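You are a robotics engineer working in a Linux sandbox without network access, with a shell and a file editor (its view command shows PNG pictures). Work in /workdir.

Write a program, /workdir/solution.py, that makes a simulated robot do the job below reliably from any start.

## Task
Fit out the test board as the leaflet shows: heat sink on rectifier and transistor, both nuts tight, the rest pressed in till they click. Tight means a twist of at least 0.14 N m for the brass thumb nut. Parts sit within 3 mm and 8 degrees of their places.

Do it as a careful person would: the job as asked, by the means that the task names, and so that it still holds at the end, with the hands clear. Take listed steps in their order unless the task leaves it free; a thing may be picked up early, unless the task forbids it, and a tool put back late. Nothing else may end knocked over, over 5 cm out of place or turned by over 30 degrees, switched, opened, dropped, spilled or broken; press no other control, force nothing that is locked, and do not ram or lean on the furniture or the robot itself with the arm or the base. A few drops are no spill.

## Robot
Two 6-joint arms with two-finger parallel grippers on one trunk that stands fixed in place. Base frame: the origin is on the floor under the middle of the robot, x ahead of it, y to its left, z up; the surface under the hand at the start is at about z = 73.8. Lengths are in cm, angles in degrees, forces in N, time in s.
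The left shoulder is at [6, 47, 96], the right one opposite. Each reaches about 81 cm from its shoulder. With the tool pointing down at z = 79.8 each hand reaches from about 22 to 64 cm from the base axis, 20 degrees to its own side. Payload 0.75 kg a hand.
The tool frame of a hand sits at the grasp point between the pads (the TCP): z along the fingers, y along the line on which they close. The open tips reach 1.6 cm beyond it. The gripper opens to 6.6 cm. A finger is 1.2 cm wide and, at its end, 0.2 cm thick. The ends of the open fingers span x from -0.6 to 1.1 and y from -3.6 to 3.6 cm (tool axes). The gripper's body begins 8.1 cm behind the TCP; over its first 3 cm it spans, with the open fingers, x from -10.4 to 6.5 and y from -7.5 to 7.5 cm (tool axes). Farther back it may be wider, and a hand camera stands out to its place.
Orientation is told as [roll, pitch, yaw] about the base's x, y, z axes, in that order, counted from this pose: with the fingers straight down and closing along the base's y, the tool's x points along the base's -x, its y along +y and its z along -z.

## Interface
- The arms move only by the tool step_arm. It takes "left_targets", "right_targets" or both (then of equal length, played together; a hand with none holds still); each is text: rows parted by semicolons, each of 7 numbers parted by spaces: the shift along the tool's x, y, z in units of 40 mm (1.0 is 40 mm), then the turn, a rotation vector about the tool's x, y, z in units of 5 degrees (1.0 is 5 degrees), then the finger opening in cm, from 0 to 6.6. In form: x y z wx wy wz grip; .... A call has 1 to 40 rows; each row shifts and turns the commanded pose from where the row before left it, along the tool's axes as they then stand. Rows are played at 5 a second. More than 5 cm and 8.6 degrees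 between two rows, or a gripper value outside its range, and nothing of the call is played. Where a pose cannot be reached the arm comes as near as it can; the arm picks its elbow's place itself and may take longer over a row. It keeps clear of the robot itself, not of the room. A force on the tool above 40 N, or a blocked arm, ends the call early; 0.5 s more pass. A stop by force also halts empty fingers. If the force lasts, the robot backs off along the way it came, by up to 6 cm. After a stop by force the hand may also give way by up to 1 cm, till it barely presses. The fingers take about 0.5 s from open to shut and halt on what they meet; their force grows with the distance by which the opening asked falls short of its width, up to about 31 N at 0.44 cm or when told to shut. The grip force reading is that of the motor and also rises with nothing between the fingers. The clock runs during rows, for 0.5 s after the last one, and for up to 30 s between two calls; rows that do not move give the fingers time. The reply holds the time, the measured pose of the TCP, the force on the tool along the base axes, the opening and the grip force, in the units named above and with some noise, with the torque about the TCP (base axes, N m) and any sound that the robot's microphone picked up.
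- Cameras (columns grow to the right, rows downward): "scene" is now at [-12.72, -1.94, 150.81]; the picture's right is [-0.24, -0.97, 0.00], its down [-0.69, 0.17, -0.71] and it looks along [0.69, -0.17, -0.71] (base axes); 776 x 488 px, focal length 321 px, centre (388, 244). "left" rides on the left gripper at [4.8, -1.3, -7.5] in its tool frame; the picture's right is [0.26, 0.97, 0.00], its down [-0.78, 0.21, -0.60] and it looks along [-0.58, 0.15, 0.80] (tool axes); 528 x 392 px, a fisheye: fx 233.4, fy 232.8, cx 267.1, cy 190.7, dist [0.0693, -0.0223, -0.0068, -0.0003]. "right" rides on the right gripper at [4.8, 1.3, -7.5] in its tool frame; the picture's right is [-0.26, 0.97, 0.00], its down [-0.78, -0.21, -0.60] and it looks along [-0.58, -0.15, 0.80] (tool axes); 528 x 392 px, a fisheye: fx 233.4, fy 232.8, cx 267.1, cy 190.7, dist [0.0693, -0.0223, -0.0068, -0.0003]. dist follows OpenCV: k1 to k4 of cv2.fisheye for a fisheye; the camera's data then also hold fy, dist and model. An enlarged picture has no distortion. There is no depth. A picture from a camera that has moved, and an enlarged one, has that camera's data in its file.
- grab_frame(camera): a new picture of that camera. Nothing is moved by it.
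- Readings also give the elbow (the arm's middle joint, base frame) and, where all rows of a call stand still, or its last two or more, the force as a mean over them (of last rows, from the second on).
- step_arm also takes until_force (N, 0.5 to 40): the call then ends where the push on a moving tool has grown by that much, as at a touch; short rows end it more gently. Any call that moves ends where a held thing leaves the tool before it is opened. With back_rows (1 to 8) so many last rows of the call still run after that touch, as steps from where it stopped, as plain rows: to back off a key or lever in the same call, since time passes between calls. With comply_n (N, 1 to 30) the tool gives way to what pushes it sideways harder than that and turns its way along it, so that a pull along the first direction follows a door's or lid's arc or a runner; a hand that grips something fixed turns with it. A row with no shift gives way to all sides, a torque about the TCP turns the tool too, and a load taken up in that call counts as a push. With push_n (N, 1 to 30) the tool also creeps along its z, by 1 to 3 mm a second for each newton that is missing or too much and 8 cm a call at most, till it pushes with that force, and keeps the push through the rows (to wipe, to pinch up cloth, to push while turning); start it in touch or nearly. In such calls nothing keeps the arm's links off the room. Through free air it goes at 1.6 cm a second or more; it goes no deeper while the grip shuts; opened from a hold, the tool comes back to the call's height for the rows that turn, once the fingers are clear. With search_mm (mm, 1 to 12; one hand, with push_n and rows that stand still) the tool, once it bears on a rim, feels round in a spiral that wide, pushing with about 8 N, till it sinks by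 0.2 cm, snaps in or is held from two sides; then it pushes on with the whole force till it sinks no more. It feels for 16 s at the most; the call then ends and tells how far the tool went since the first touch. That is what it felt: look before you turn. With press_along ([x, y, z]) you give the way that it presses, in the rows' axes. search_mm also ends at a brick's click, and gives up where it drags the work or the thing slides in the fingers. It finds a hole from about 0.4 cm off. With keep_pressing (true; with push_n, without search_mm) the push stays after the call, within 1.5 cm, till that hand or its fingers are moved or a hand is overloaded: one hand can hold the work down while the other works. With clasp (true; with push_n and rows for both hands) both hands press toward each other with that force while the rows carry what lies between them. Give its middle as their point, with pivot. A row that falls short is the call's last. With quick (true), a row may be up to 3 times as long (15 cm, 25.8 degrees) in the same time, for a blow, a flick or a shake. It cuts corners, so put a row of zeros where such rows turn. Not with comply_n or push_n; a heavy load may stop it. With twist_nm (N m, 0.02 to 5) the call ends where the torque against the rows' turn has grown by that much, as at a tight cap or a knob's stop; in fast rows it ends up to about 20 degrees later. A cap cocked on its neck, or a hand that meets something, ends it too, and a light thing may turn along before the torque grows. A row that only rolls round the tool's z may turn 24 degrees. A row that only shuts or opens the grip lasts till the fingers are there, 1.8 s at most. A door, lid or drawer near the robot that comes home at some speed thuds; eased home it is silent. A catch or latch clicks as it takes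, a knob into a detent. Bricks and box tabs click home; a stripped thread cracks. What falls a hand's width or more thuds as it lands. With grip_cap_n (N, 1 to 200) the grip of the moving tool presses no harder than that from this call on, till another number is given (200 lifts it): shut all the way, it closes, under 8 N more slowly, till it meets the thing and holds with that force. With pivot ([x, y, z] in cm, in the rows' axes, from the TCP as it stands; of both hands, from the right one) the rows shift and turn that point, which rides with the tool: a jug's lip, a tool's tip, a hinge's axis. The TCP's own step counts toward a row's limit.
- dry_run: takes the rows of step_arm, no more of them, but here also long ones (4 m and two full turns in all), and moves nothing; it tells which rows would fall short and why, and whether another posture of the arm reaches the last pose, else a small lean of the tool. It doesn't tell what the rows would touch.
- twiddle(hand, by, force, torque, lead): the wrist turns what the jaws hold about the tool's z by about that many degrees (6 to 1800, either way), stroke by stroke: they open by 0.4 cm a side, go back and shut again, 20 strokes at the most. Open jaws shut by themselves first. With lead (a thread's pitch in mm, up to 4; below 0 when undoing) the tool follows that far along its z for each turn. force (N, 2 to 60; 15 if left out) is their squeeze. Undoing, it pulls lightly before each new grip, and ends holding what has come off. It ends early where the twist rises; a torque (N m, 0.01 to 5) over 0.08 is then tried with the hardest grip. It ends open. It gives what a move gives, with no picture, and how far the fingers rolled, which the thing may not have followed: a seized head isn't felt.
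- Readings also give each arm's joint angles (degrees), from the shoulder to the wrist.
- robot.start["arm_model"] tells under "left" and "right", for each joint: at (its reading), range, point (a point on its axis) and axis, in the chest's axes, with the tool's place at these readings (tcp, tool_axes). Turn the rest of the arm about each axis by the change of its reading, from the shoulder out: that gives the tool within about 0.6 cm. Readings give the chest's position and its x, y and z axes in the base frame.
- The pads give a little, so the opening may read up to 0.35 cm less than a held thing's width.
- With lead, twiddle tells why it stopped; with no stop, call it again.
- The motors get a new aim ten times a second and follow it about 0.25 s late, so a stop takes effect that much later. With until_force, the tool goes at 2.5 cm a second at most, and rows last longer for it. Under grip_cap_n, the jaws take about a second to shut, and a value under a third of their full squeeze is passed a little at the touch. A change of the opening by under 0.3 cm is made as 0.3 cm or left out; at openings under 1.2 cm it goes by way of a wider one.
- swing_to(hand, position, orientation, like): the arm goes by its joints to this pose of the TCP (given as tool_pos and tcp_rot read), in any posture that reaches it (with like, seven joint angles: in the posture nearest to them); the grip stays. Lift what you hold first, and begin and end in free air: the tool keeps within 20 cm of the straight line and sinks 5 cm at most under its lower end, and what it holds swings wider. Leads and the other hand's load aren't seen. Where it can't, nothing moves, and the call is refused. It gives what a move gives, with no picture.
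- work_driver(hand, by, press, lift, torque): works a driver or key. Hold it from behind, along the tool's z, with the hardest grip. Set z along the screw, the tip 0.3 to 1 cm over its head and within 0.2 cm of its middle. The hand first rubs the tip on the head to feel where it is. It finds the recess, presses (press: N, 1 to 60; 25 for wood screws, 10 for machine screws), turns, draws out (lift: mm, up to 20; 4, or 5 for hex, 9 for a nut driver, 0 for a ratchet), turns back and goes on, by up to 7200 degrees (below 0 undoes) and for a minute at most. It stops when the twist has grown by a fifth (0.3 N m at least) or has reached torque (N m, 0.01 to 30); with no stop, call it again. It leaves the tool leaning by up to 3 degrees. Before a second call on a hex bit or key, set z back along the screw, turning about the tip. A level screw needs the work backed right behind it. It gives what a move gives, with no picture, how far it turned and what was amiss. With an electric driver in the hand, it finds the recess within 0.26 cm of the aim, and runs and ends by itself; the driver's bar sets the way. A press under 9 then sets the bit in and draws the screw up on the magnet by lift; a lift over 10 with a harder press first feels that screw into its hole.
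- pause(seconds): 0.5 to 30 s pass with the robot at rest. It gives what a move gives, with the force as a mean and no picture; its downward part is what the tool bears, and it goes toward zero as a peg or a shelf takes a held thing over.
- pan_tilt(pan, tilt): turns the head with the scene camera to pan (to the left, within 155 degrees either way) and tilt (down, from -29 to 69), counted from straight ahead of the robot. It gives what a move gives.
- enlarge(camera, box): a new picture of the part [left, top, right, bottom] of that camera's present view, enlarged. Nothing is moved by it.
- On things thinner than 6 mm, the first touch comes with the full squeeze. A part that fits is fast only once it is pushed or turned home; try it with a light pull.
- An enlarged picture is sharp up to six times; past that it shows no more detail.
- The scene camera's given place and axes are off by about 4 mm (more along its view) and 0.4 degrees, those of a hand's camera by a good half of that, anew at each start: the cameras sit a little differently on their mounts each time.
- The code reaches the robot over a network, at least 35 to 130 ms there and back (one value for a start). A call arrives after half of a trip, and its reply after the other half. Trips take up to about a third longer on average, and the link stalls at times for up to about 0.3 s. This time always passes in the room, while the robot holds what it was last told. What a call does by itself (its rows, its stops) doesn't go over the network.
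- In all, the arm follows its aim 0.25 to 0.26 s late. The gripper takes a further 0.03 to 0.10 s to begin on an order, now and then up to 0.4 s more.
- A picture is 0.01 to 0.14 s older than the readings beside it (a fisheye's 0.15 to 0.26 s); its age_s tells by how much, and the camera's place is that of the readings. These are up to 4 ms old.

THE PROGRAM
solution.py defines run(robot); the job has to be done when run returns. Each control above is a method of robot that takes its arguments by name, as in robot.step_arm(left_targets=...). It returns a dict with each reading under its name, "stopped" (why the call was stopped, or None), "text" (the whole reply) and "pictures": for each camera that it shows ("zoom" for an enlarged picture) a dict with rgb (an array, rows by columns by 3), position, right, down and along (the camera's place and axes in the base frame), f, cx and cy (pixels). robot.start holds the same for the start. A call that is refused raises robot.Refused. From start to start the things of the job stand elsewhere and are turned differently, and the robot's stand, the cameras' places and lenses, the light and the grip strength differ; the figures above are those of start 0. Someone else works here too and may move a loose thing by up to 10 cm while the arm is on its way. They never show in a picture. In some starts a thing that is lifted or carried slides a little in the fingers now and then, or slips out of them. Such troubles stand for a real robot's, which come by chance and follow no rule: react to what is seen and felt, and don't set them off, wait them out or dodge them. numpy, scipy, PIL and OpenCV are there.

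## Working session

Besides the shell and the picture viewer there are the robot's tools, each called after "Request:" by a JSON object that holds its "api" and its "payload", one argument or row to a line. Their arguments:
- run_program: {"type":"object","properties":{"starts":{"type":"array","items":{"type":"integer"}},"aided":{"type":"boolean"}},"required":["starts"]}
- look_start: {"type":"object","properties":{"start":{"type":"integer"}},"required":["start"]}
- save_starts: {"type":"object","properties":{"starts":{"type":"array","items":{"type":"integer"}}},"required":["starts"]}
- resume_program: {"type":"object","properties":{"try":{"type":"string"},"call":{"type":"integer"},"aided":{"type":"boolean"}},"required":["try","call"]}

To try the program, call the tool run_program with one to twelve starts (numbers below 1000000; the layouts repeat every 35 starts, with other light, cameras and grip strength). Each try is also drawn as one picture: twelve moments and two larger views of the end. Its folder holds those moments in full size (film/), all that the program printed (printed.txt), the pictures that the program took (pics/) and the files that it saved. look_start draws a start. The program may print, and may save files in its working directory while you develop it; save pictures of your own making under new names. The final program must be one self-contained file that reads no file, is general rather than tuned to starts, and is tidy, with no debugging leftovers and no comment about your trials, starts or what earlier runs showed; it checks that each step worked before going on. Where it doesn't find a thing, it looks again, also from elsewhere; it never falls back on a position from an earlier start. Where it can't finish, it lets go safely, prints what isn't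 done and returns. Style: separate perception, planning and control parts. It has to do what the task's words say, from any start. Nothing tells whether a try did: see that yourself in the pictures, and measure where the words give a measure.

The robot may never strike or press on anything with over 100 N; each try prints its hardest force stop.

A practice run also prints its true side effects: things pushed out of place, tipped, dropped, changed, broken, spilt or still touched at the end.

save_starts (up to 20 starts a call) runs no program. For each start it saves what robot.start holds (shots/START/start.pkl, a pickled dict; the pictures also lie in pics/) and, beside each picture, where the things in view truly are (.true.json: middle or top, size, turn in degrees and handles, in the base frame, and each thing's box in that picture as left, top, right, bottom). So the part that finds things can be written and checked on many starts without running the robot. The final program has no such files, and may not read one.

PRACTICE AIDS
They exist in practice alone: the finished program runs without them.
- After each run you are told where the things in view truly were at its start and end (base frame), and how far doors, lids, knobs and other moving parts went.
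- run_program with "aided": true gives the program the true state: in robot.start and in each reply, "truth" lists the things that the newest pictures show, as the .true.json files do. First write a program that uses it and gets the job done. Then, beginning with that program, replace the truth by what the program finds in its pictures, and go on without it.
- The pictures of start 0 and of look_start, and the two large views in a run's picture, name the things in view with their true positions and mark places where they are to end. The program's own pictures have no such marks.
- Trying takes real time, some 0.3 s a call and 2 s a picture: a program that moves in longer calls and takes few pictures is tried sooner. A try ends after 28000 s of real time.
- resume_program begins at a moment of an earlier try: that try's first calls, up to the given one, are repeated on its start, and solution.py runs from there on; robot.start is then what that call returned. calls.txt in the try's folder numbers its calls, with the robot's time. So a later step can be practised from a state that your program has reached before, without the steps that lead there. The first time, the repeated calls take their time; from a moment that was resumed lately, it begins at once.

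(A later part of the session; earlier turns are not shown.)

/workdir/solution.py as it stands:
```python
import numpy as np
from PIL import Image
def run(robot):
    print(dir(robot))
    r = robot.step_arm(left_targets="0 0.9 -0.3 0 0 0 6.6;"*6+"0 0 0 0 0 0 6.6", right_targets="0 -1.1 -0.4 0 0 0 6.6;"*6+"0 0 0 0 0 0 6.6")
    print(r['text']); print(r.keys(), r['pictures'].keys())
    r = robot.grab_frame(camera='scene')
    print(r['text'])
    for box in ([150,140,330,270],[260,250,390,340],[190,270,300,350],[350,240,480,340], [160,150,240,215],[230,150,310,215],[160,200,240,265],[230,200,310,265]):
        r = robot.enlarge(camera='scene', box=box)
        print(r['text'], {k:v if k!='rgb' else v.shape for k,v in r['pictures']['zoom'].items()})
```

View /workdir/runs/003_start0/film.png

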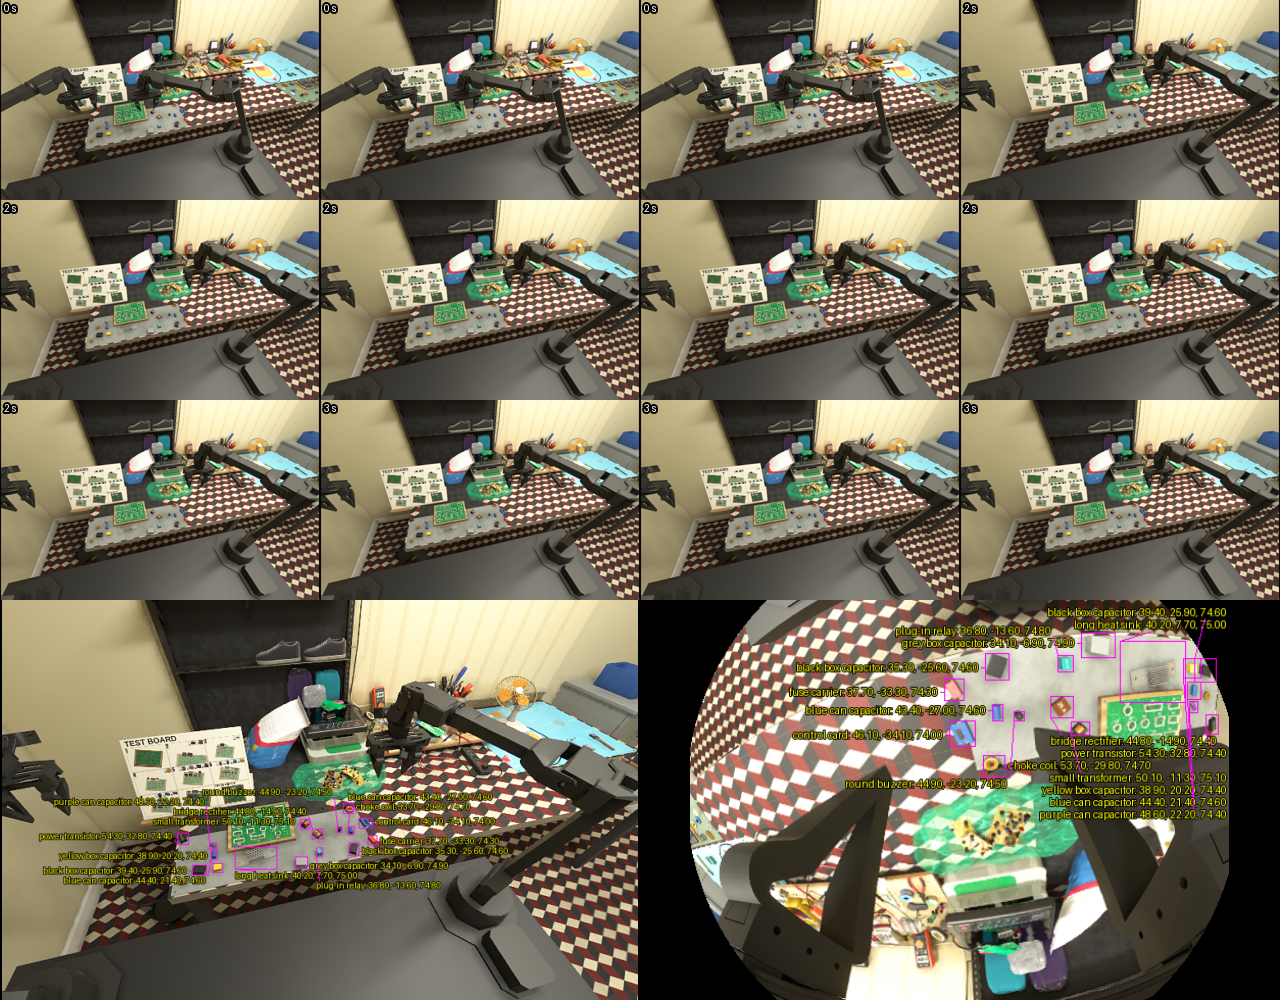

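View /workdir/runs/003_start0/pics/003_zoom.png

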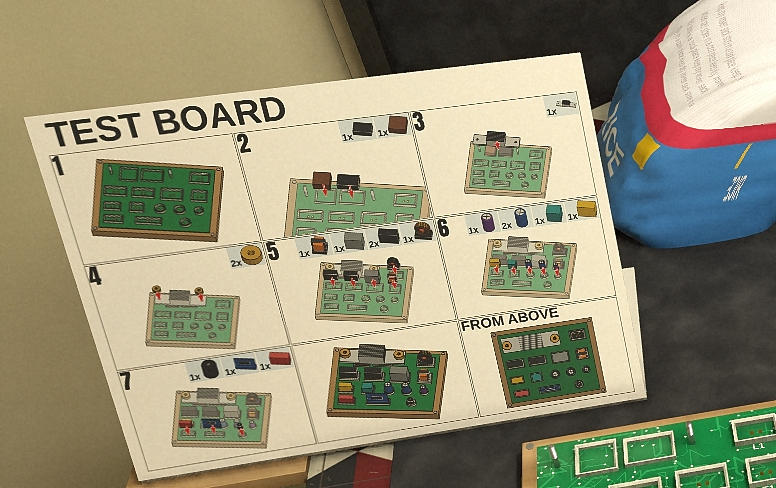

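View /workdir/runs/003_start0/pics/004_zoom.png

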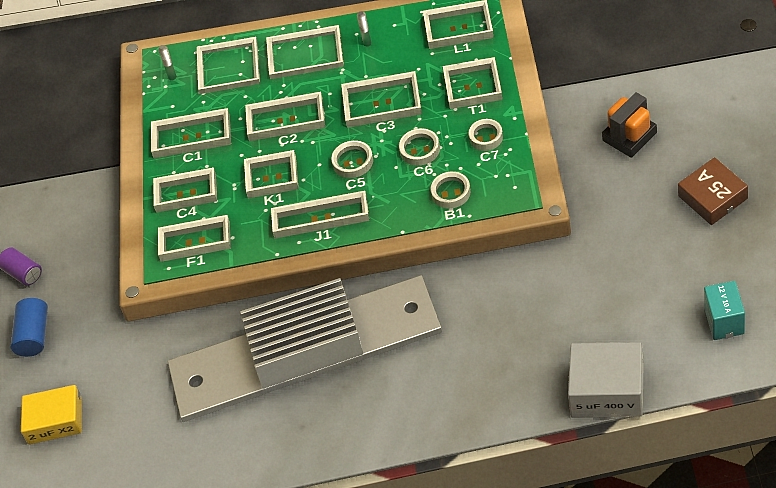

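View /workdir/runs/003_start0/pics/005_zoom.png

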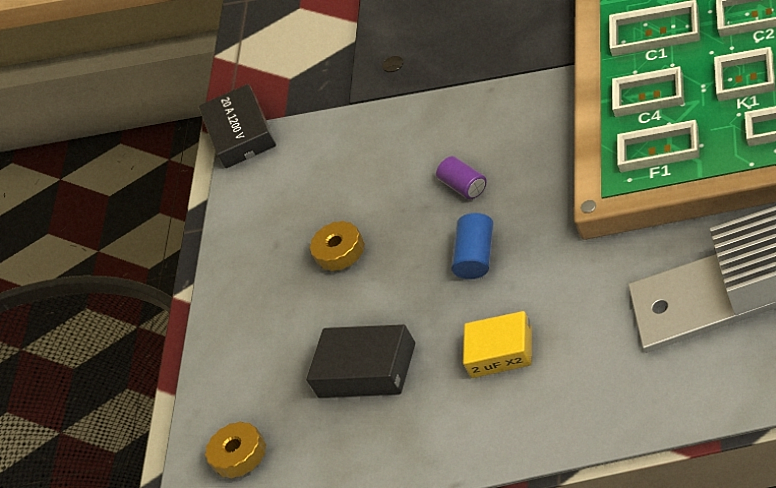

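View /workdir/runs/003_start0/pics/006_zoom.png

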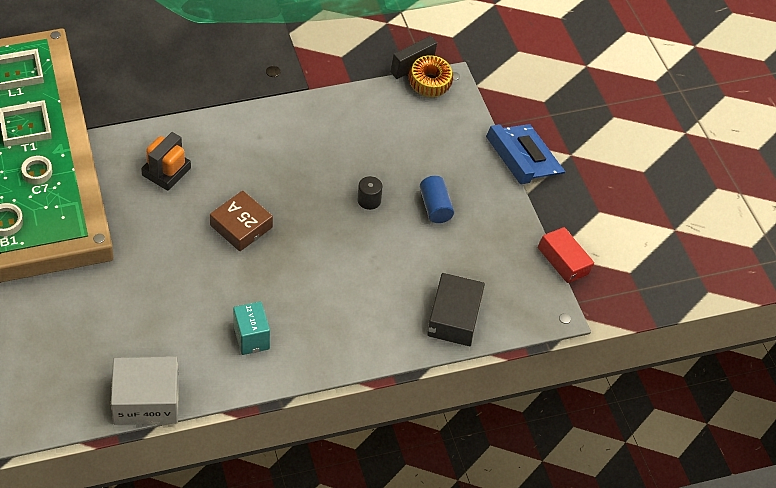

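```bash
cd /workdir; python3 -c "
from PIL import Image
ims=[Image.open(f'runs/003_start0/pics/{i:03d}_zoom.png') for i in (7,8,9,10)]
W=Image.new('RGB',(776*2,488*2))
for i,m in enumerate(ims): W.paste(m,((i%2)*776,(i//2)*488))
W.save('pics/leaf.png')
import pickle
for b in range(2):
  W=Image.new('RGB',(520*3,330*4))
  for i in range(12):
    s=b*12+i
    if s>=20: break
    d=pickle.load(open(f'shots/{s}/start.pkl','rb'))
    W.paste(Image.fromarray(d['pictures']['scene']['rgb']).resize((520,330)),((i%3)*520,(i//3)*330))
  W.save(f'pics/ov{b}.png')
"
```

```text
(no output)
```

View /workdir/pics/leaf.png

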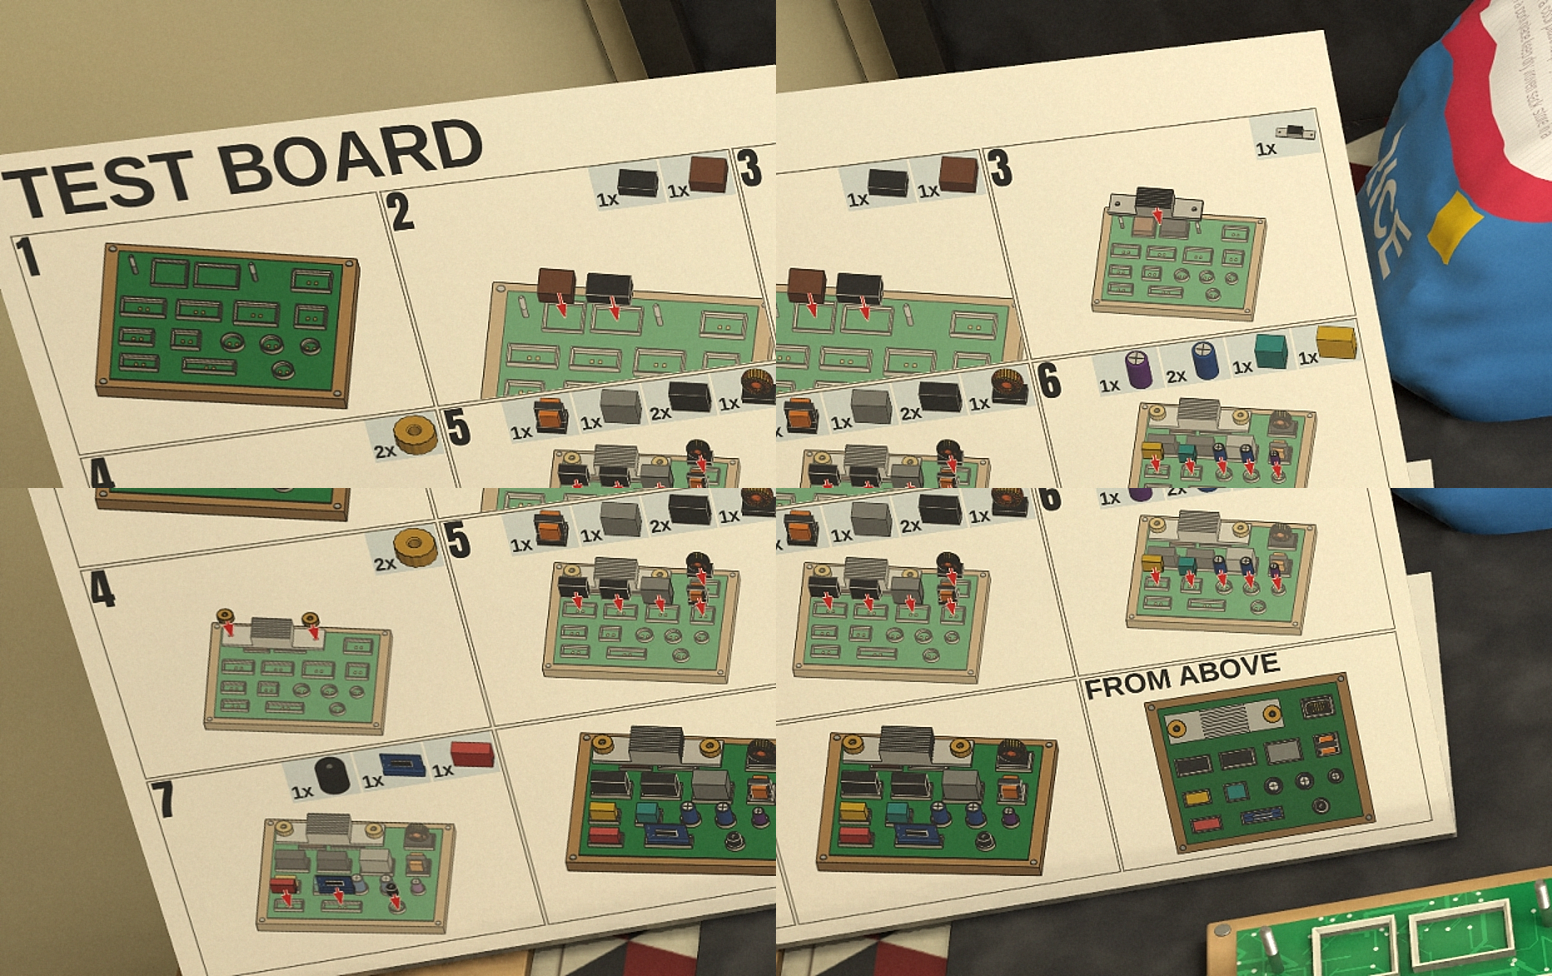

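View /workdir/pics/ov0.png

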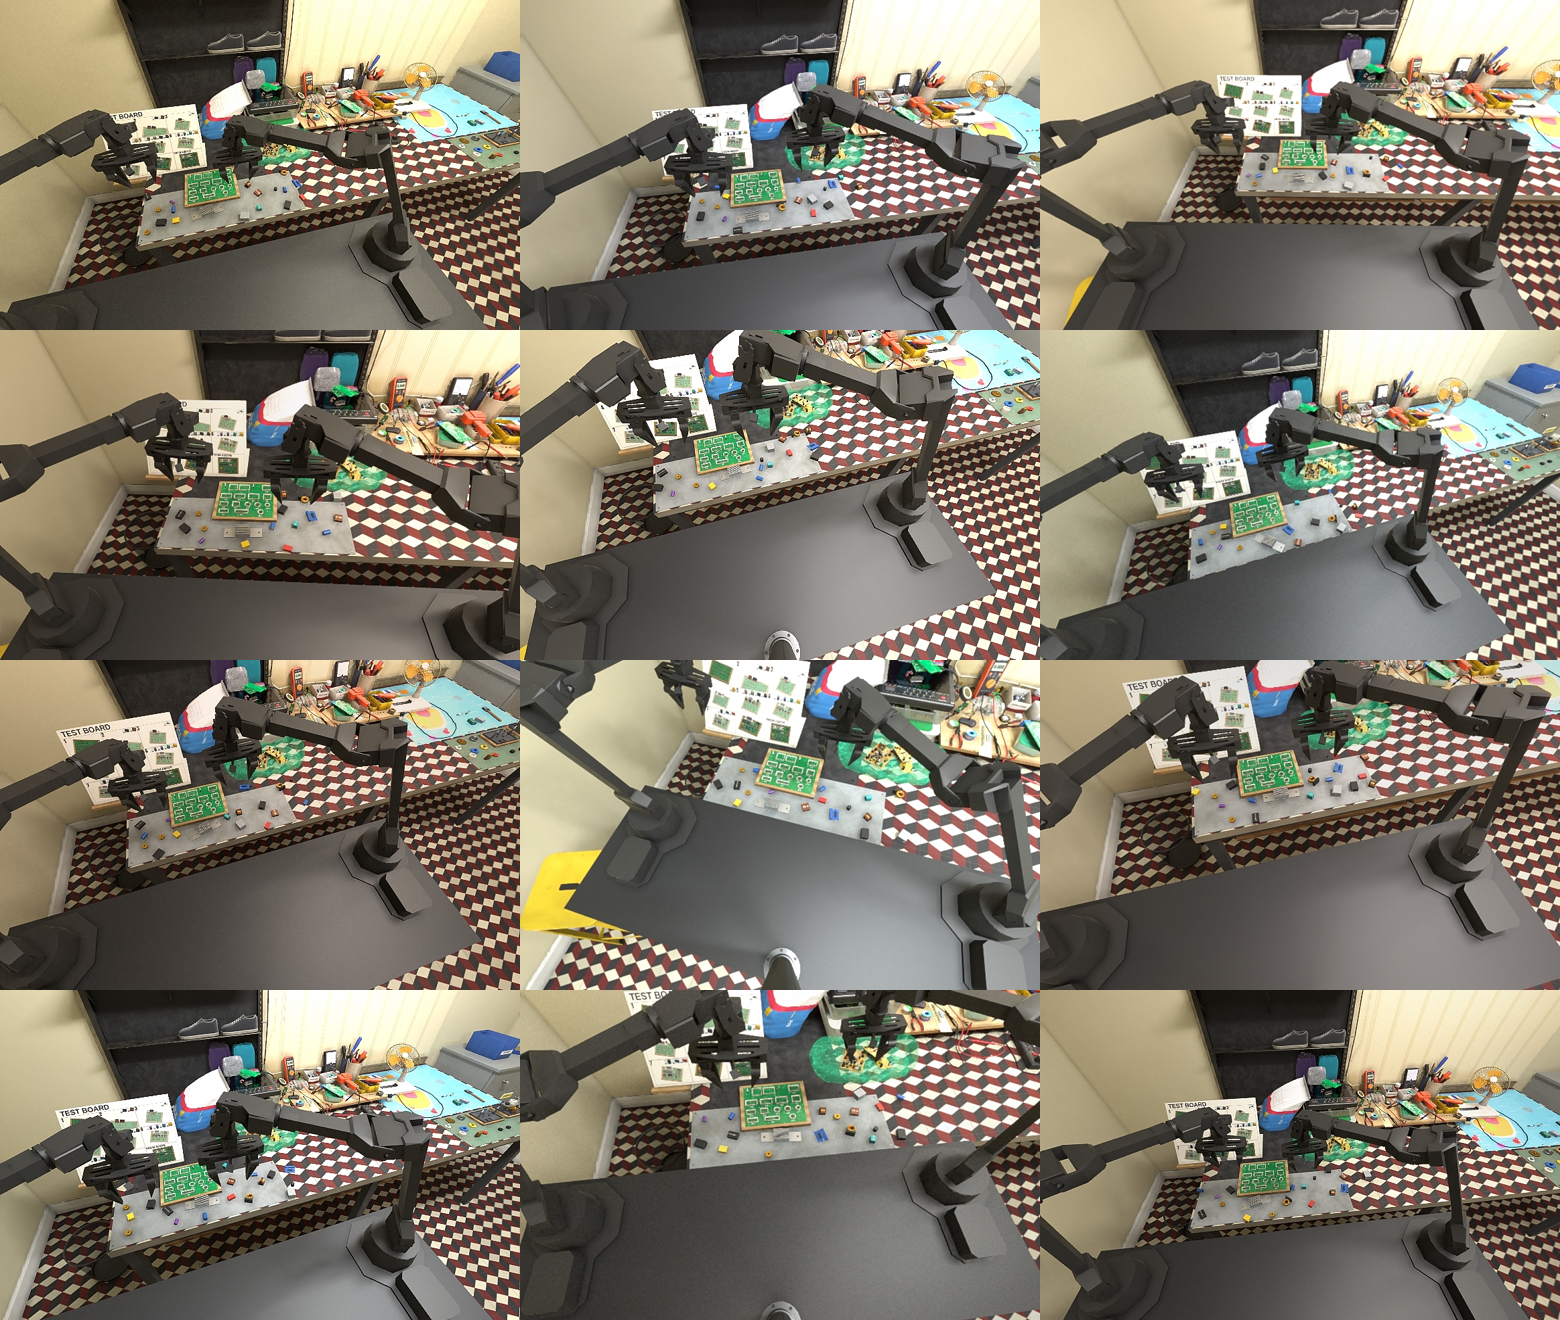

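```bash
mkdir -p /workdir/dev; cd /workdir; cat > dev/q1.py <<'EOF'
import json,numpy as np,pickle,cv2
def ray(c,u,v):
    d=np.array(c['right'])*(u-c['cx'])/c['f']+np.array(c['down'])*(v-c['cy'])/c['f']+np.array(c['along'])
    return np.array(c['position']),d
def hit(c,u,v,z):
    o,d=ray(c,u,v); return o+d*(z-o[2])/d[2]
c=json.load(open('runs/003_start0/pics/004_zoom.json'))
for n,(u,v) in dict(rivBL=(132,48),rivFL=(133,292),rivFR=(554,211),studL=(171,77),studR=(365,44),L1=(458,25),F1=(194,238),B1=(450,192)).items():
    p=hit(c,u,v,75.5); print(n,p.round(1),'L',np.hypot(*(p[:2]-[6,47])).round(1),'R',np.hypot(*(p[:2]-[6,-47])).round(1))
print(hit(c,196,381,74.1),hit(c,411,308,74.1))
for s in range(20):
    d=pickle.load(open(f'shots/{s}/start.pkl','rb')); c=d['pictures']['scene']
    hsv=cv2.cvtColor(c['rgb'],cv2.COLOR_RGB2HSV)
    m=((hsv[...,0]>50)&(hsv[...,0]<80)&(hsv[...,1]>110)&(hsv[...,2]>70)).astype(np.uint8)
    m=cv2.morphologyEx(m,cv2.MORPH_CLOSE,np.ones((5,5)))
    n,l,st,ce=cv2.connectedComponentsWithStats(m)
    for i in range(1,n):
        if st[i,4]<600: continue
        vs,us=np.nonzero(l==i)
        P=np.array([hit(c,u,v,75.5)[:2] for u,v in zip(us,vs)],np.float32)
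        r=cv2.minAreaRect(P)
        if 12<min(r[1])<18 and max(r[1])<25: print(s,np.round(r[0],1),np.round(r[1],1),round(r[2],1))
EOF
python3 dev/q1.py
```

```text
rivBL [62.1 15.8 75.5] L 64.2 R 84.2
rivFL [44.6 15.8 75.5] L 49.7 R 73.7
rivFR [44.6 -6.2 75.5] L 65.7 R 56.2
studL [59.3 13.6 75.5] L 62.9 R 80.7
studR [59.2  2.5 75.5] L 69.3 R 72.7
L1 [59.5 -2.9 75.5] L 73.2 R 69.3
F1 [47.4 12.6 75.5] L 53.8 R 72.6
B1 [47.2 -0.9 75.5] L 63.2 R 61.8
[39.44204953 13.02521837 74.1       ] [41.23934402  2.02003312 74.1       ]
0 [53.6  4.9] [20.6 16.5] 89.8
1 [53.7 -0.2] [16.6 20.6] 0.4
2 [58.5 -0.1] [16.1 20.2] 0.9
3 [53.4  8.9] [16.4 20.6] 0.5
4 [52.7  5. ] [16.7 20.7] 0.2
5 [44.3 -0. ] [16.4 20.5] 0.5
6 [53.7  4.3] [16.5 20.6] 0.1
7 [43.7 15. ] [16.4 20.5] 0.9
8 [ 78.6 -61.1] [22.2 17.7] 15.9
8 [57.9 -6.4] [16.7 20.7] 0.6
9 [ 71.9 -39.6] [12.4 24.7] 16.9
9 [59.2  5.4] [16.9 20.8] 0.5
10 [43.2 -5.3] [16.4 20.6] 0.3
11 [48.9  9.5] [16.9 20.9] 0.4
12 [48.6 -0. ] [20.5 16.3] 90.0
13 [48.5  0. ] [16.7 20.7] 0.1
14 [43.1  0.6] [20.7 16.1] 89.9
15 [58.7  0.1] [16.6 20.8] 0.1
16 [48.8 15.2] [16.4 20.6] 0.1
17 [ 96.4 -88.6] [14.2 14.8] 67.6
17 [49.6 10.3] [17.1 20.9] 0.6
18 [47.9 14.3] [20.5 16.5] 90.0
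19 [43.9 10.3] [20.7 16.8] 89.9
```

```bash
cd /workdir; cat > dev/base0.py <<'EOF'
import numpy as np, pickle, math, os
from scipy.spatial.transform import Rotation as Rot
R0=np.diag([-1.,1,-1])
def rpy2R(r): return Rot.from_euler('xyz',r,degrees=True).as_matrix()@R0
def R2rpy(R): return Rot.from_matrix(R@R0).as_euler('xyz',degrees=True)
def Rz(a): return Rot.from_euler('z',a,degrees=True).as_matrix()
def Ry(a): return Rot.from_euler('y',a,degrees=True).as_matrix()
def Rx(a): return Rot.from_euler('x',a,degrees=True).as_matrix()
class Dev:
    def __init__(s,robot):
        s.r=robot; s.last=robot.start; s.log=[]
        s.cmd={h:s.read(h) for h in ('left','right')}; s.grip={h:6.6 for h in ('left','right')}
    def read(s,h): return np.array(s.last[h+'_tool_pos']),rpy2R(s.last[h+'_tcp_rot'])
    def rec(s,tag,r):
        if 'left_tool_pos' in r: s.last=r
        s.log.append((tag,dict(r),dict(s.cmd))); return r
    def move(s,h,p,R,grip=None,step=3.,astep=7.,still=2,**kw):
        if grip is not None: s.grip[h]=grip
        p0,Ra=s.cmd[h]; p=np.array(p,float)
        w=Rot.from_matrix(Ra.T@R).as_rotvec()
        n=max(1,int(np.ceil(max(np.linalg.norm(p-p0)/step,np.degrees(np.linalg.norm(w))/astep))))
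        rows=[];Rc=Ra
        for i in range(n):
            rows.append(list(Rc.T@(p-p0)/n/4)+list(np.degrees(w)/n/5)+[s.grip[h]])
            Rc=Rc@Rot.from_rotvec(w/n).as_matrix()
        rows+=[[0]*6+[s.grip[h]]]*still
        s.cmd[h]=(p,R)
        for i in range(0,len(rows),40):
            r=s.r.step_arm(**{h+'_targets':';'.join(' '.join('%.5f'%v for v in q) for q in rows[i:i+40])},**kw)
        s.rec('move',r); s.show(h); return r
    def show(s,h):
        r=s.last; p,R=s.read(h)
        print(h,'t',r['clock'],'cmd',s.cmd[h][0].round(2),'err',(p-s.cmd[h][0]).round(2),np.degrees(Rot.from_matrix(R@s.cmd[h][1].T).as_rotvec()).round(1),'q',r[h+'_joint angles'],'F',r[h+'_ft_force'],'w',r[h+'_width'],r[h+'_grasp_force'],r['stopped'])
    def grab(s,c): return s.rec('grab '+c,s.r.grab_frame(camera=c))
    def zoom(s,c,box): return s.rec('zoom '+c,s.r.enlarge(camera=c,box=[int(b) for b in box]))
    def save(s): pickle.dump(s.log,open('log.pkl','wb'))
def proj(c,P):
    d=np.array(P)-c['position']; z=d@c['along']
    return c['cx']+c['f']*(d@c['right'])/z, c['cy']+c['f']*(d@c['down'])/z
EOF
cat dev/base0.py - > solution.py <<'EOF'
def run(robot):
    print(os.getcwd())
    d=Dev(robot); sc=robot.start['pictures']['scene']
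    d.move('left',[35,44,108],R0)
    for R in (R0,Rz(90)@R0,Rz(-90)@R0):
        d.move('right',[35,-22,105],R)
        u,v=proj(sc,[35,-22,112]); d.zoom('scene',[u-85,v-55,u+85,v+55])
    d.move('right',[30,-12,105],Rz(90)@Ry(-90)@R0)
    u,v=proj(sc,[30,-19,105]); d.zoom('scene',[u-85,v-55,u+85,v+55])
    d.move('right',[30,-12,105],Rz(90)@Ry(-90)@R0@Rz(90),grip=2)
    d.zoom('scene',[u-85,v-55,u+85,v+55])
    d.move('left',[22,-10,110],Rz(-90)@Ry(-30)@R0) if 0 else None
    d.move('right',[35,-30,105],R0,grip=6.6)
    d.move('left',[48,12,86],Ry(-10)@R0)
    d.grab('left')
    d.zoom('left',[130,60,400,260])
    d.zoom('left',[200,130,330,230])
    d.move('left',[48,12,81],Ry(-10)@R0,grip=2.0)
    d.grab('left')
    d.zoom('left',[130,60,400,260])
    d.zoom('left',[220,130,310,200])
    d.move('left',[48,12,86],Ry(-10)@R0,grip=0.0)
    d.grab('left')
    d.zoom('left',[200,130,330,230])
    d.save()
EOF
```

```text
(no output)
```

Request:
{"api": "run_program", "payload": {
  "starts": [0],
  "aided": true
}}

```text
start 0: the program ran to its end; ended at 32 s after 23 calls; force stops 0; side effects: none; picture: runs/004_start0/film.png
truly, at the start (base frame, cm): bridge rectifier middle [44.8, -14.9, 74.4], turned 29.0 degrees; power transistor middle [54.3, 32.8, 74.4], turned -159.0 degrees; long heat sink middle [40.2, 7.7, 75.0], turned -81.0 degrees; choke coil middle [53.7, -29.8, 74.7], turned -70.0 degrees; black box capacitor middle [35.3, -25.6, 74.6], turned -30.0 degrees; black box capacitor middle [39.4, 25.9, 74.6], turned 79.0 degrees; grey box capacitor middle [34.1, -6.9, 74.9], turned -103.0 degrees; small transformer middle [50.1, -11.3, 75.1], turned 130.0 degrees; yellow box capacitor middle [38.9, 20.2, 74.4], turned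 -89.0 degrees; plug-in relay middle [36.8, -13.6, 74.8], turned -180.0 degrees; blue can capacitor middle [44.4, 21.4, 74.6], turned 177.0 degrees; blue can capacitor middle [43.4, -27.0, 74.6], turned 176.0 degrees; purple can capacitor middle [48.6, 22.2, 74.4], turned 43.0 degrees; fuse carrier middle [37.7, -33.3, 74.3], turned 17.0 degrees; control card middle [46.1, -34.1, 74.0], turned 10.0 degrees; round buzzer middle [44.9, -23.2, 74.5], turned -141.0 degrees
truly, at the end (base frame, cm): bridge rectifier middle [44.8, -14.9, 74.4], turned 29.0 degrees; power transistor middle [54.3, 32.8, 74.4], turned -159.0 degrees; long heat sink middle [40.2, 7.7, 75.0], turned -81.0 degrees; choke coil middle [53.7, -29.8, 74.7], turned -70.0 degrees; black box capacitor middle [35.3, -25.6, 74.6], turned -30.0 degrees; black box capacitor middle [39.4, 25.9, 74.6], turned 79.0 degrees; grey box capacitor middle [34.1, -6.9, 74.9], turned -103.0 degrees; small transformer middle [50.1, -11.3, 75.1], turned 130.0 degrees; yellow box capacitor middle [38.9, 20.2, 74.4], turned -89.0 degrees; plug-in relay middle [36.8, -13.6, 74.8], turned -180.0 degrees; blue can capacitor middle [44.4, 21.4, 74.6], turned 177.0 degrees; blue can capacitor middle [43.4, -27.0, 74.6], turned 176.0 degrees; purple can capacitor middle [48.6, 22.2, 74.4], turned 43.0 degrees; fuse carrier middle [37.7, -33.3, 74.3], turned 17.0 degrees; control card middle [46.1, -34.1, 74.0], turned 10.0 degrees; round buzzer middle [44.9, -23.2, 74.5], turned -141.0 degrees
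/workdir/runs/004_start0
left t 2.6 cmd [ 35.  44. 108.] err [ 0.15 -0.06 -0.16] [-0.4  0.2  0. ] q [5.7, -12.3, 0.0, 100.0, 0.4, 92.6, 5.7] F [5.7, -0.4, 2.9] w 6.6 0.0 None
right t 4.8 cmd [ 35. -22. 105.] err [ 0.01  0.28 -0.2 ] [-0.1  0.2  0.1] q [41.0, 5.0, 0.0, 86.1, 0.1, 89.2, 40.9] F [4.3, 5.1, 2.7] w 6.6 0.0 None
right t 8.6 cmd [ 35. -22. 105.] err [-0.13  0.1  -0.24] [ 0.1  0.4 -0.1] q [40.8, 4.6, 0.0, 86.7, 0.3, 88.9, -49.1] F [3.2, 2.8, 1.0] w 6.6 0.1 None
right t 15.0 cmd [ 35. -22. 105.] err [-0.11  0.03 -0.21] [0.1 0.5 0.6] q [40.7, 4.6, 0.0, 86.7, 0.4, 89.0, 130.0] F [2.1, 2.5, 0.4] w 6.6 0.1 None
right t 19.1 cmd [ 30. -12. 105.] err [ 1.76 -3.77  0.27] [ -0.   51.2 -50.8] q [55.6, -19.8, 0.0, 137.7, -124.0, 12.7, 174.6] F [1.8, 5.3, 0.6] w 6.6 0.1 None
right t 20.3 cmd [ 30. -12. 105.] err [ 1.88 -4.22 -0.01] [-34.1 -26.  -37.6] q [55.5, -20.1, 0.0, 137.8, -116.6, 12.7, 174.5] F [2.1, 0.6, -1.0] w 1.98 0.1 None
right t 24.2 cmd [ 35. -30. 105.] err [-12.19   0.31   9.52] [-33.4 -26.6 -37.3] q [67.3, -6.4, 0.0, 90.8, -32.6, 124.7, 94.5] F [-1.9, -4.4, -4.2] w 6.57 0.1 None
left t 28.1 cmd [48. 12. 86.] err [-0.08  0.1  -0.02] [ 0.3  0.4 -0.2] q [42.2, 39.5, 0.0, 69.2, -7.3, 64.5, 44.6] F [-6.4, 5.9, 0.4] w 6.6 0.1 None
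left t 29.9 cmd [48. 12. 81.] err [ 0.22 -0.36  0.46] [-0.5 -0.2 -0.5] q [42.2, 43.6, 0.0, 71.1, -7.5, 57.6, 45.4] F [1.4, -1.6, 3.1] w 1.98 0.1 None
left t 31.7 cmd [48. 12. 86.] err [-0.17  0.24 -1.44] [1.4 1.5 0.4] q [42.2, 41.4, 0.0, 68.7, -7.5, 64.8, 45.4] F [0.6, -0.7, -3.5] w 0.0 23.8 None
```

```bash
cd /workdir; ls runs/004_start0/pics | grep png; cat > dev/mont.py <<'EOF'
import sys
from PIL import Image
out,cols,sc=sys.argv[1],int(sys.argv[2]),float(sys.argv[3])
ims=[Image.open(f).convert('RGB') for f in sys.argv[4:]]
ims=[m.resize((int(m.width*sc),int(m.height*sc)),Image.LANCZOS) for m in ims]
w=max(m.width for m in ims);h=max(m.height for m in ims)
W=Image.new('RGB',(w*cols,h*((len(ims)+cols-1)//cols)))
for i,m in enumerate(ims): W.paste(m,((i%cols)*w,(i//cols)*h))
W.save(out)
EOF
cd runs/004_start0/pics; python3 /workdir/dev/mont.py /workdir/pics/m.png 2 1 003_zoom.png 005_zoom.png 007_zoom.png 009_zoom.png;  python3 /workdir/dev/mont.py /workdir/pics/m2.png 3 1 014_left.png 015_zoom.png 016_zoom.png 018_left.png 019_zoom.png 020_zoom.png 022_left.png 023_zoom.png
```

```text
000_left.png
000_right.png
000_scene.png
003_zoom.png
006_zoom.png
009_zoom.png
011_zoom.png
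014_zoom.png
018_left.png
019_zoom.png
020_zoom.png
022_left.png
023_zoom.png
024_zoom.png
026_left.png
027_zoom.pngTraceback (most recent call last):
  File "/workdir/dev/mont.py", line 4, in <module>
    ims=[Image.open(f).convert('RGB') for f in sys.argv[4:]]
         ~~~~~~~~~~^^^
    fp = builtins.open(filename, "rb")
FileNotFoundError: [Errno 2] No such file or directory: '005_zoom.png'
Traceback (most recent call last):
  File "/workdir/dev/mont.py", line 4, in <module>
    ims=[Image.open(f).convert('RGB') for f in sys.argv[4:]]
         ~~~~~~~~~~^^^
FileNotFoundError: [Errno 2] No such file or directory: '014_left.png'
```

View /workdir/pics/m.png

```text
The path /workdir/pics/m.png does not exist. Please provide a valid path.
```

View /workdir/pics/m2.png

```text
The path /workdir/pics/m2.png does not exist. Please provide a valid path.
```

```bash
cd /workdir/runs/004_start0/pics; python3 /workdir/dev/mont.py /workdir/pics/m.png 2 1 003_zoom.png 006_zoom.png 009_zoom.png 011_zoom.png;  python3 /workdir/dev/mont.py /workdir/pics/m2.png 2 1 018_left.png 019_zoom.png 020_zoom.png 024_zoom.png 026_left.png 027_zoom.png
```

```text
(no output)
```

View /workdir/pics/m.png

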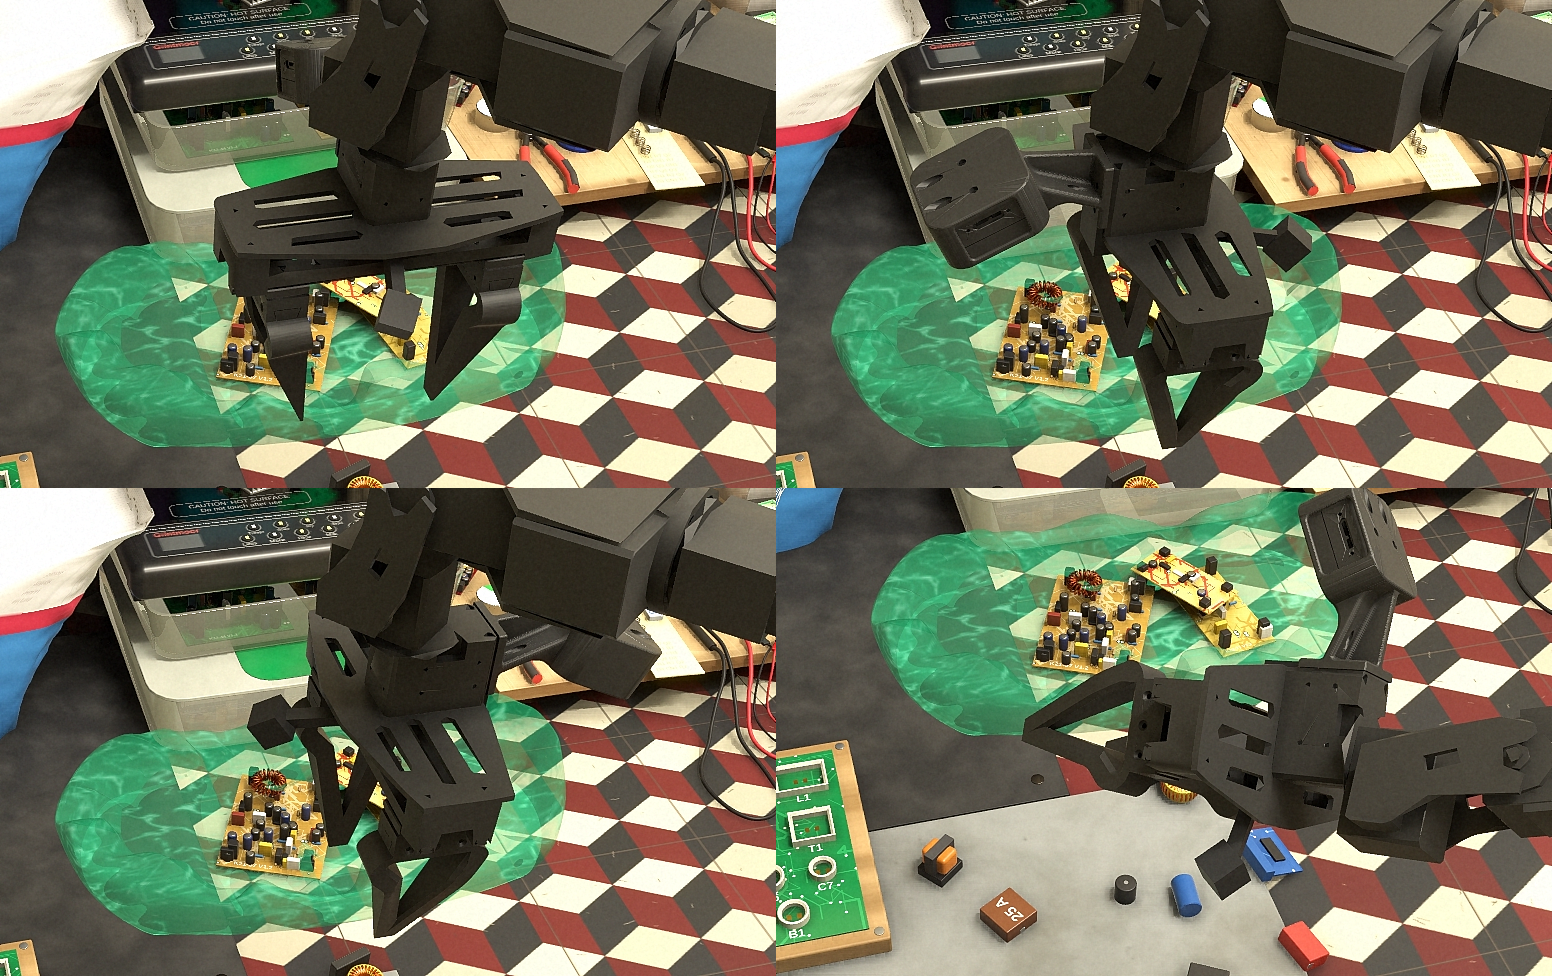

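View /workdir/pics/m2.png

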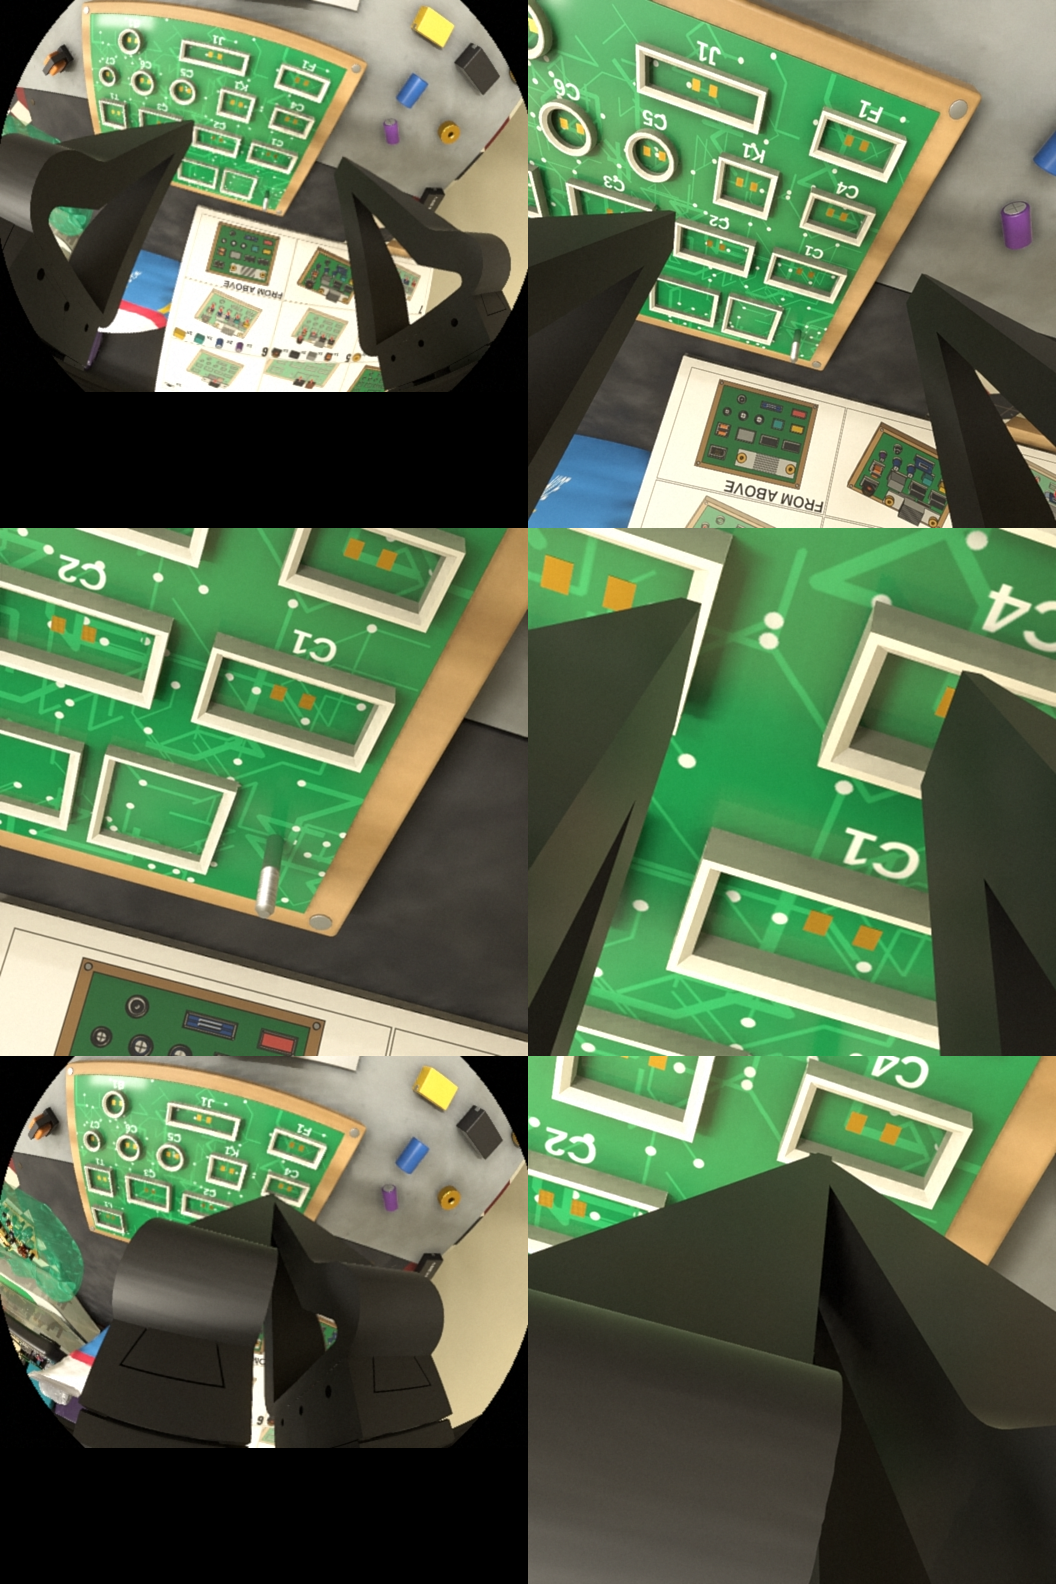

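```bash
cd /workdir; cat dev/base0.py - > solution.py <<'EOF'
def fproj(c,P):
    d=np.array(P)-c['position']; x,y,z=d@c['right'],d@c['down'],d@c['along']
    r=np.hypot(x,y); th=np.arctan2(r,z); k=c['dist']; t=th*(1+k[0]*th**2+k[1]*th**4+k[2]*th**6+k[3]*th**8)
    return c['cx']+c['f']*t*x/r, c['cy']+c['fy']*t*y/r
def run(robot):
    d=Dev(robot); sc=robot.start['pictures']['scene']
    T=robot.start['truth']; print(type(T), T if not isinstance(T,list) else T[0])
    if isinstance(T,dict): T=T.get('things',T)
    d.move('left',[35,44,108],R0); d.move('right',[30,-42,108],R0)
    u,v=proj(sc,[53.4,4.8,75.5]); d.zoom('scene',[u-64,v-40,u+64,v+40])
    things=[(t['name'],t['centre']) for t in T]+[('nut',[45.5,28,74.4])]
    for h,sg in (('left',1),('right',-1)):
        for n,c in things:
            if (c[1]>0)!=(sg>0): continue
            for yaw,lean in ((0,0),(90*sg,-15)):
                R=Rz(yaw)@Ry(lean)@R0
                c=np.array(c)
                d.move(h,c-R[:,2]*5.5+[0,0,1.5],R,still=3)
                p=d.grab(h)['pictures'][h]
                u,v=fproj(p,c); w=75 if 'heat' not in n else 130
                d.rec('part '+n,robot.enlarge(camera=h,box=[int(u-w),int(max(0,v-w)),int(u+w),int(v+w)]))
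                d.move(h,d.cmd[h][0]+[0,0,3],R)
        d.move(h,[35,44*sg,108],R0)
    d.save()
EOF
```

```text
(no output)
```

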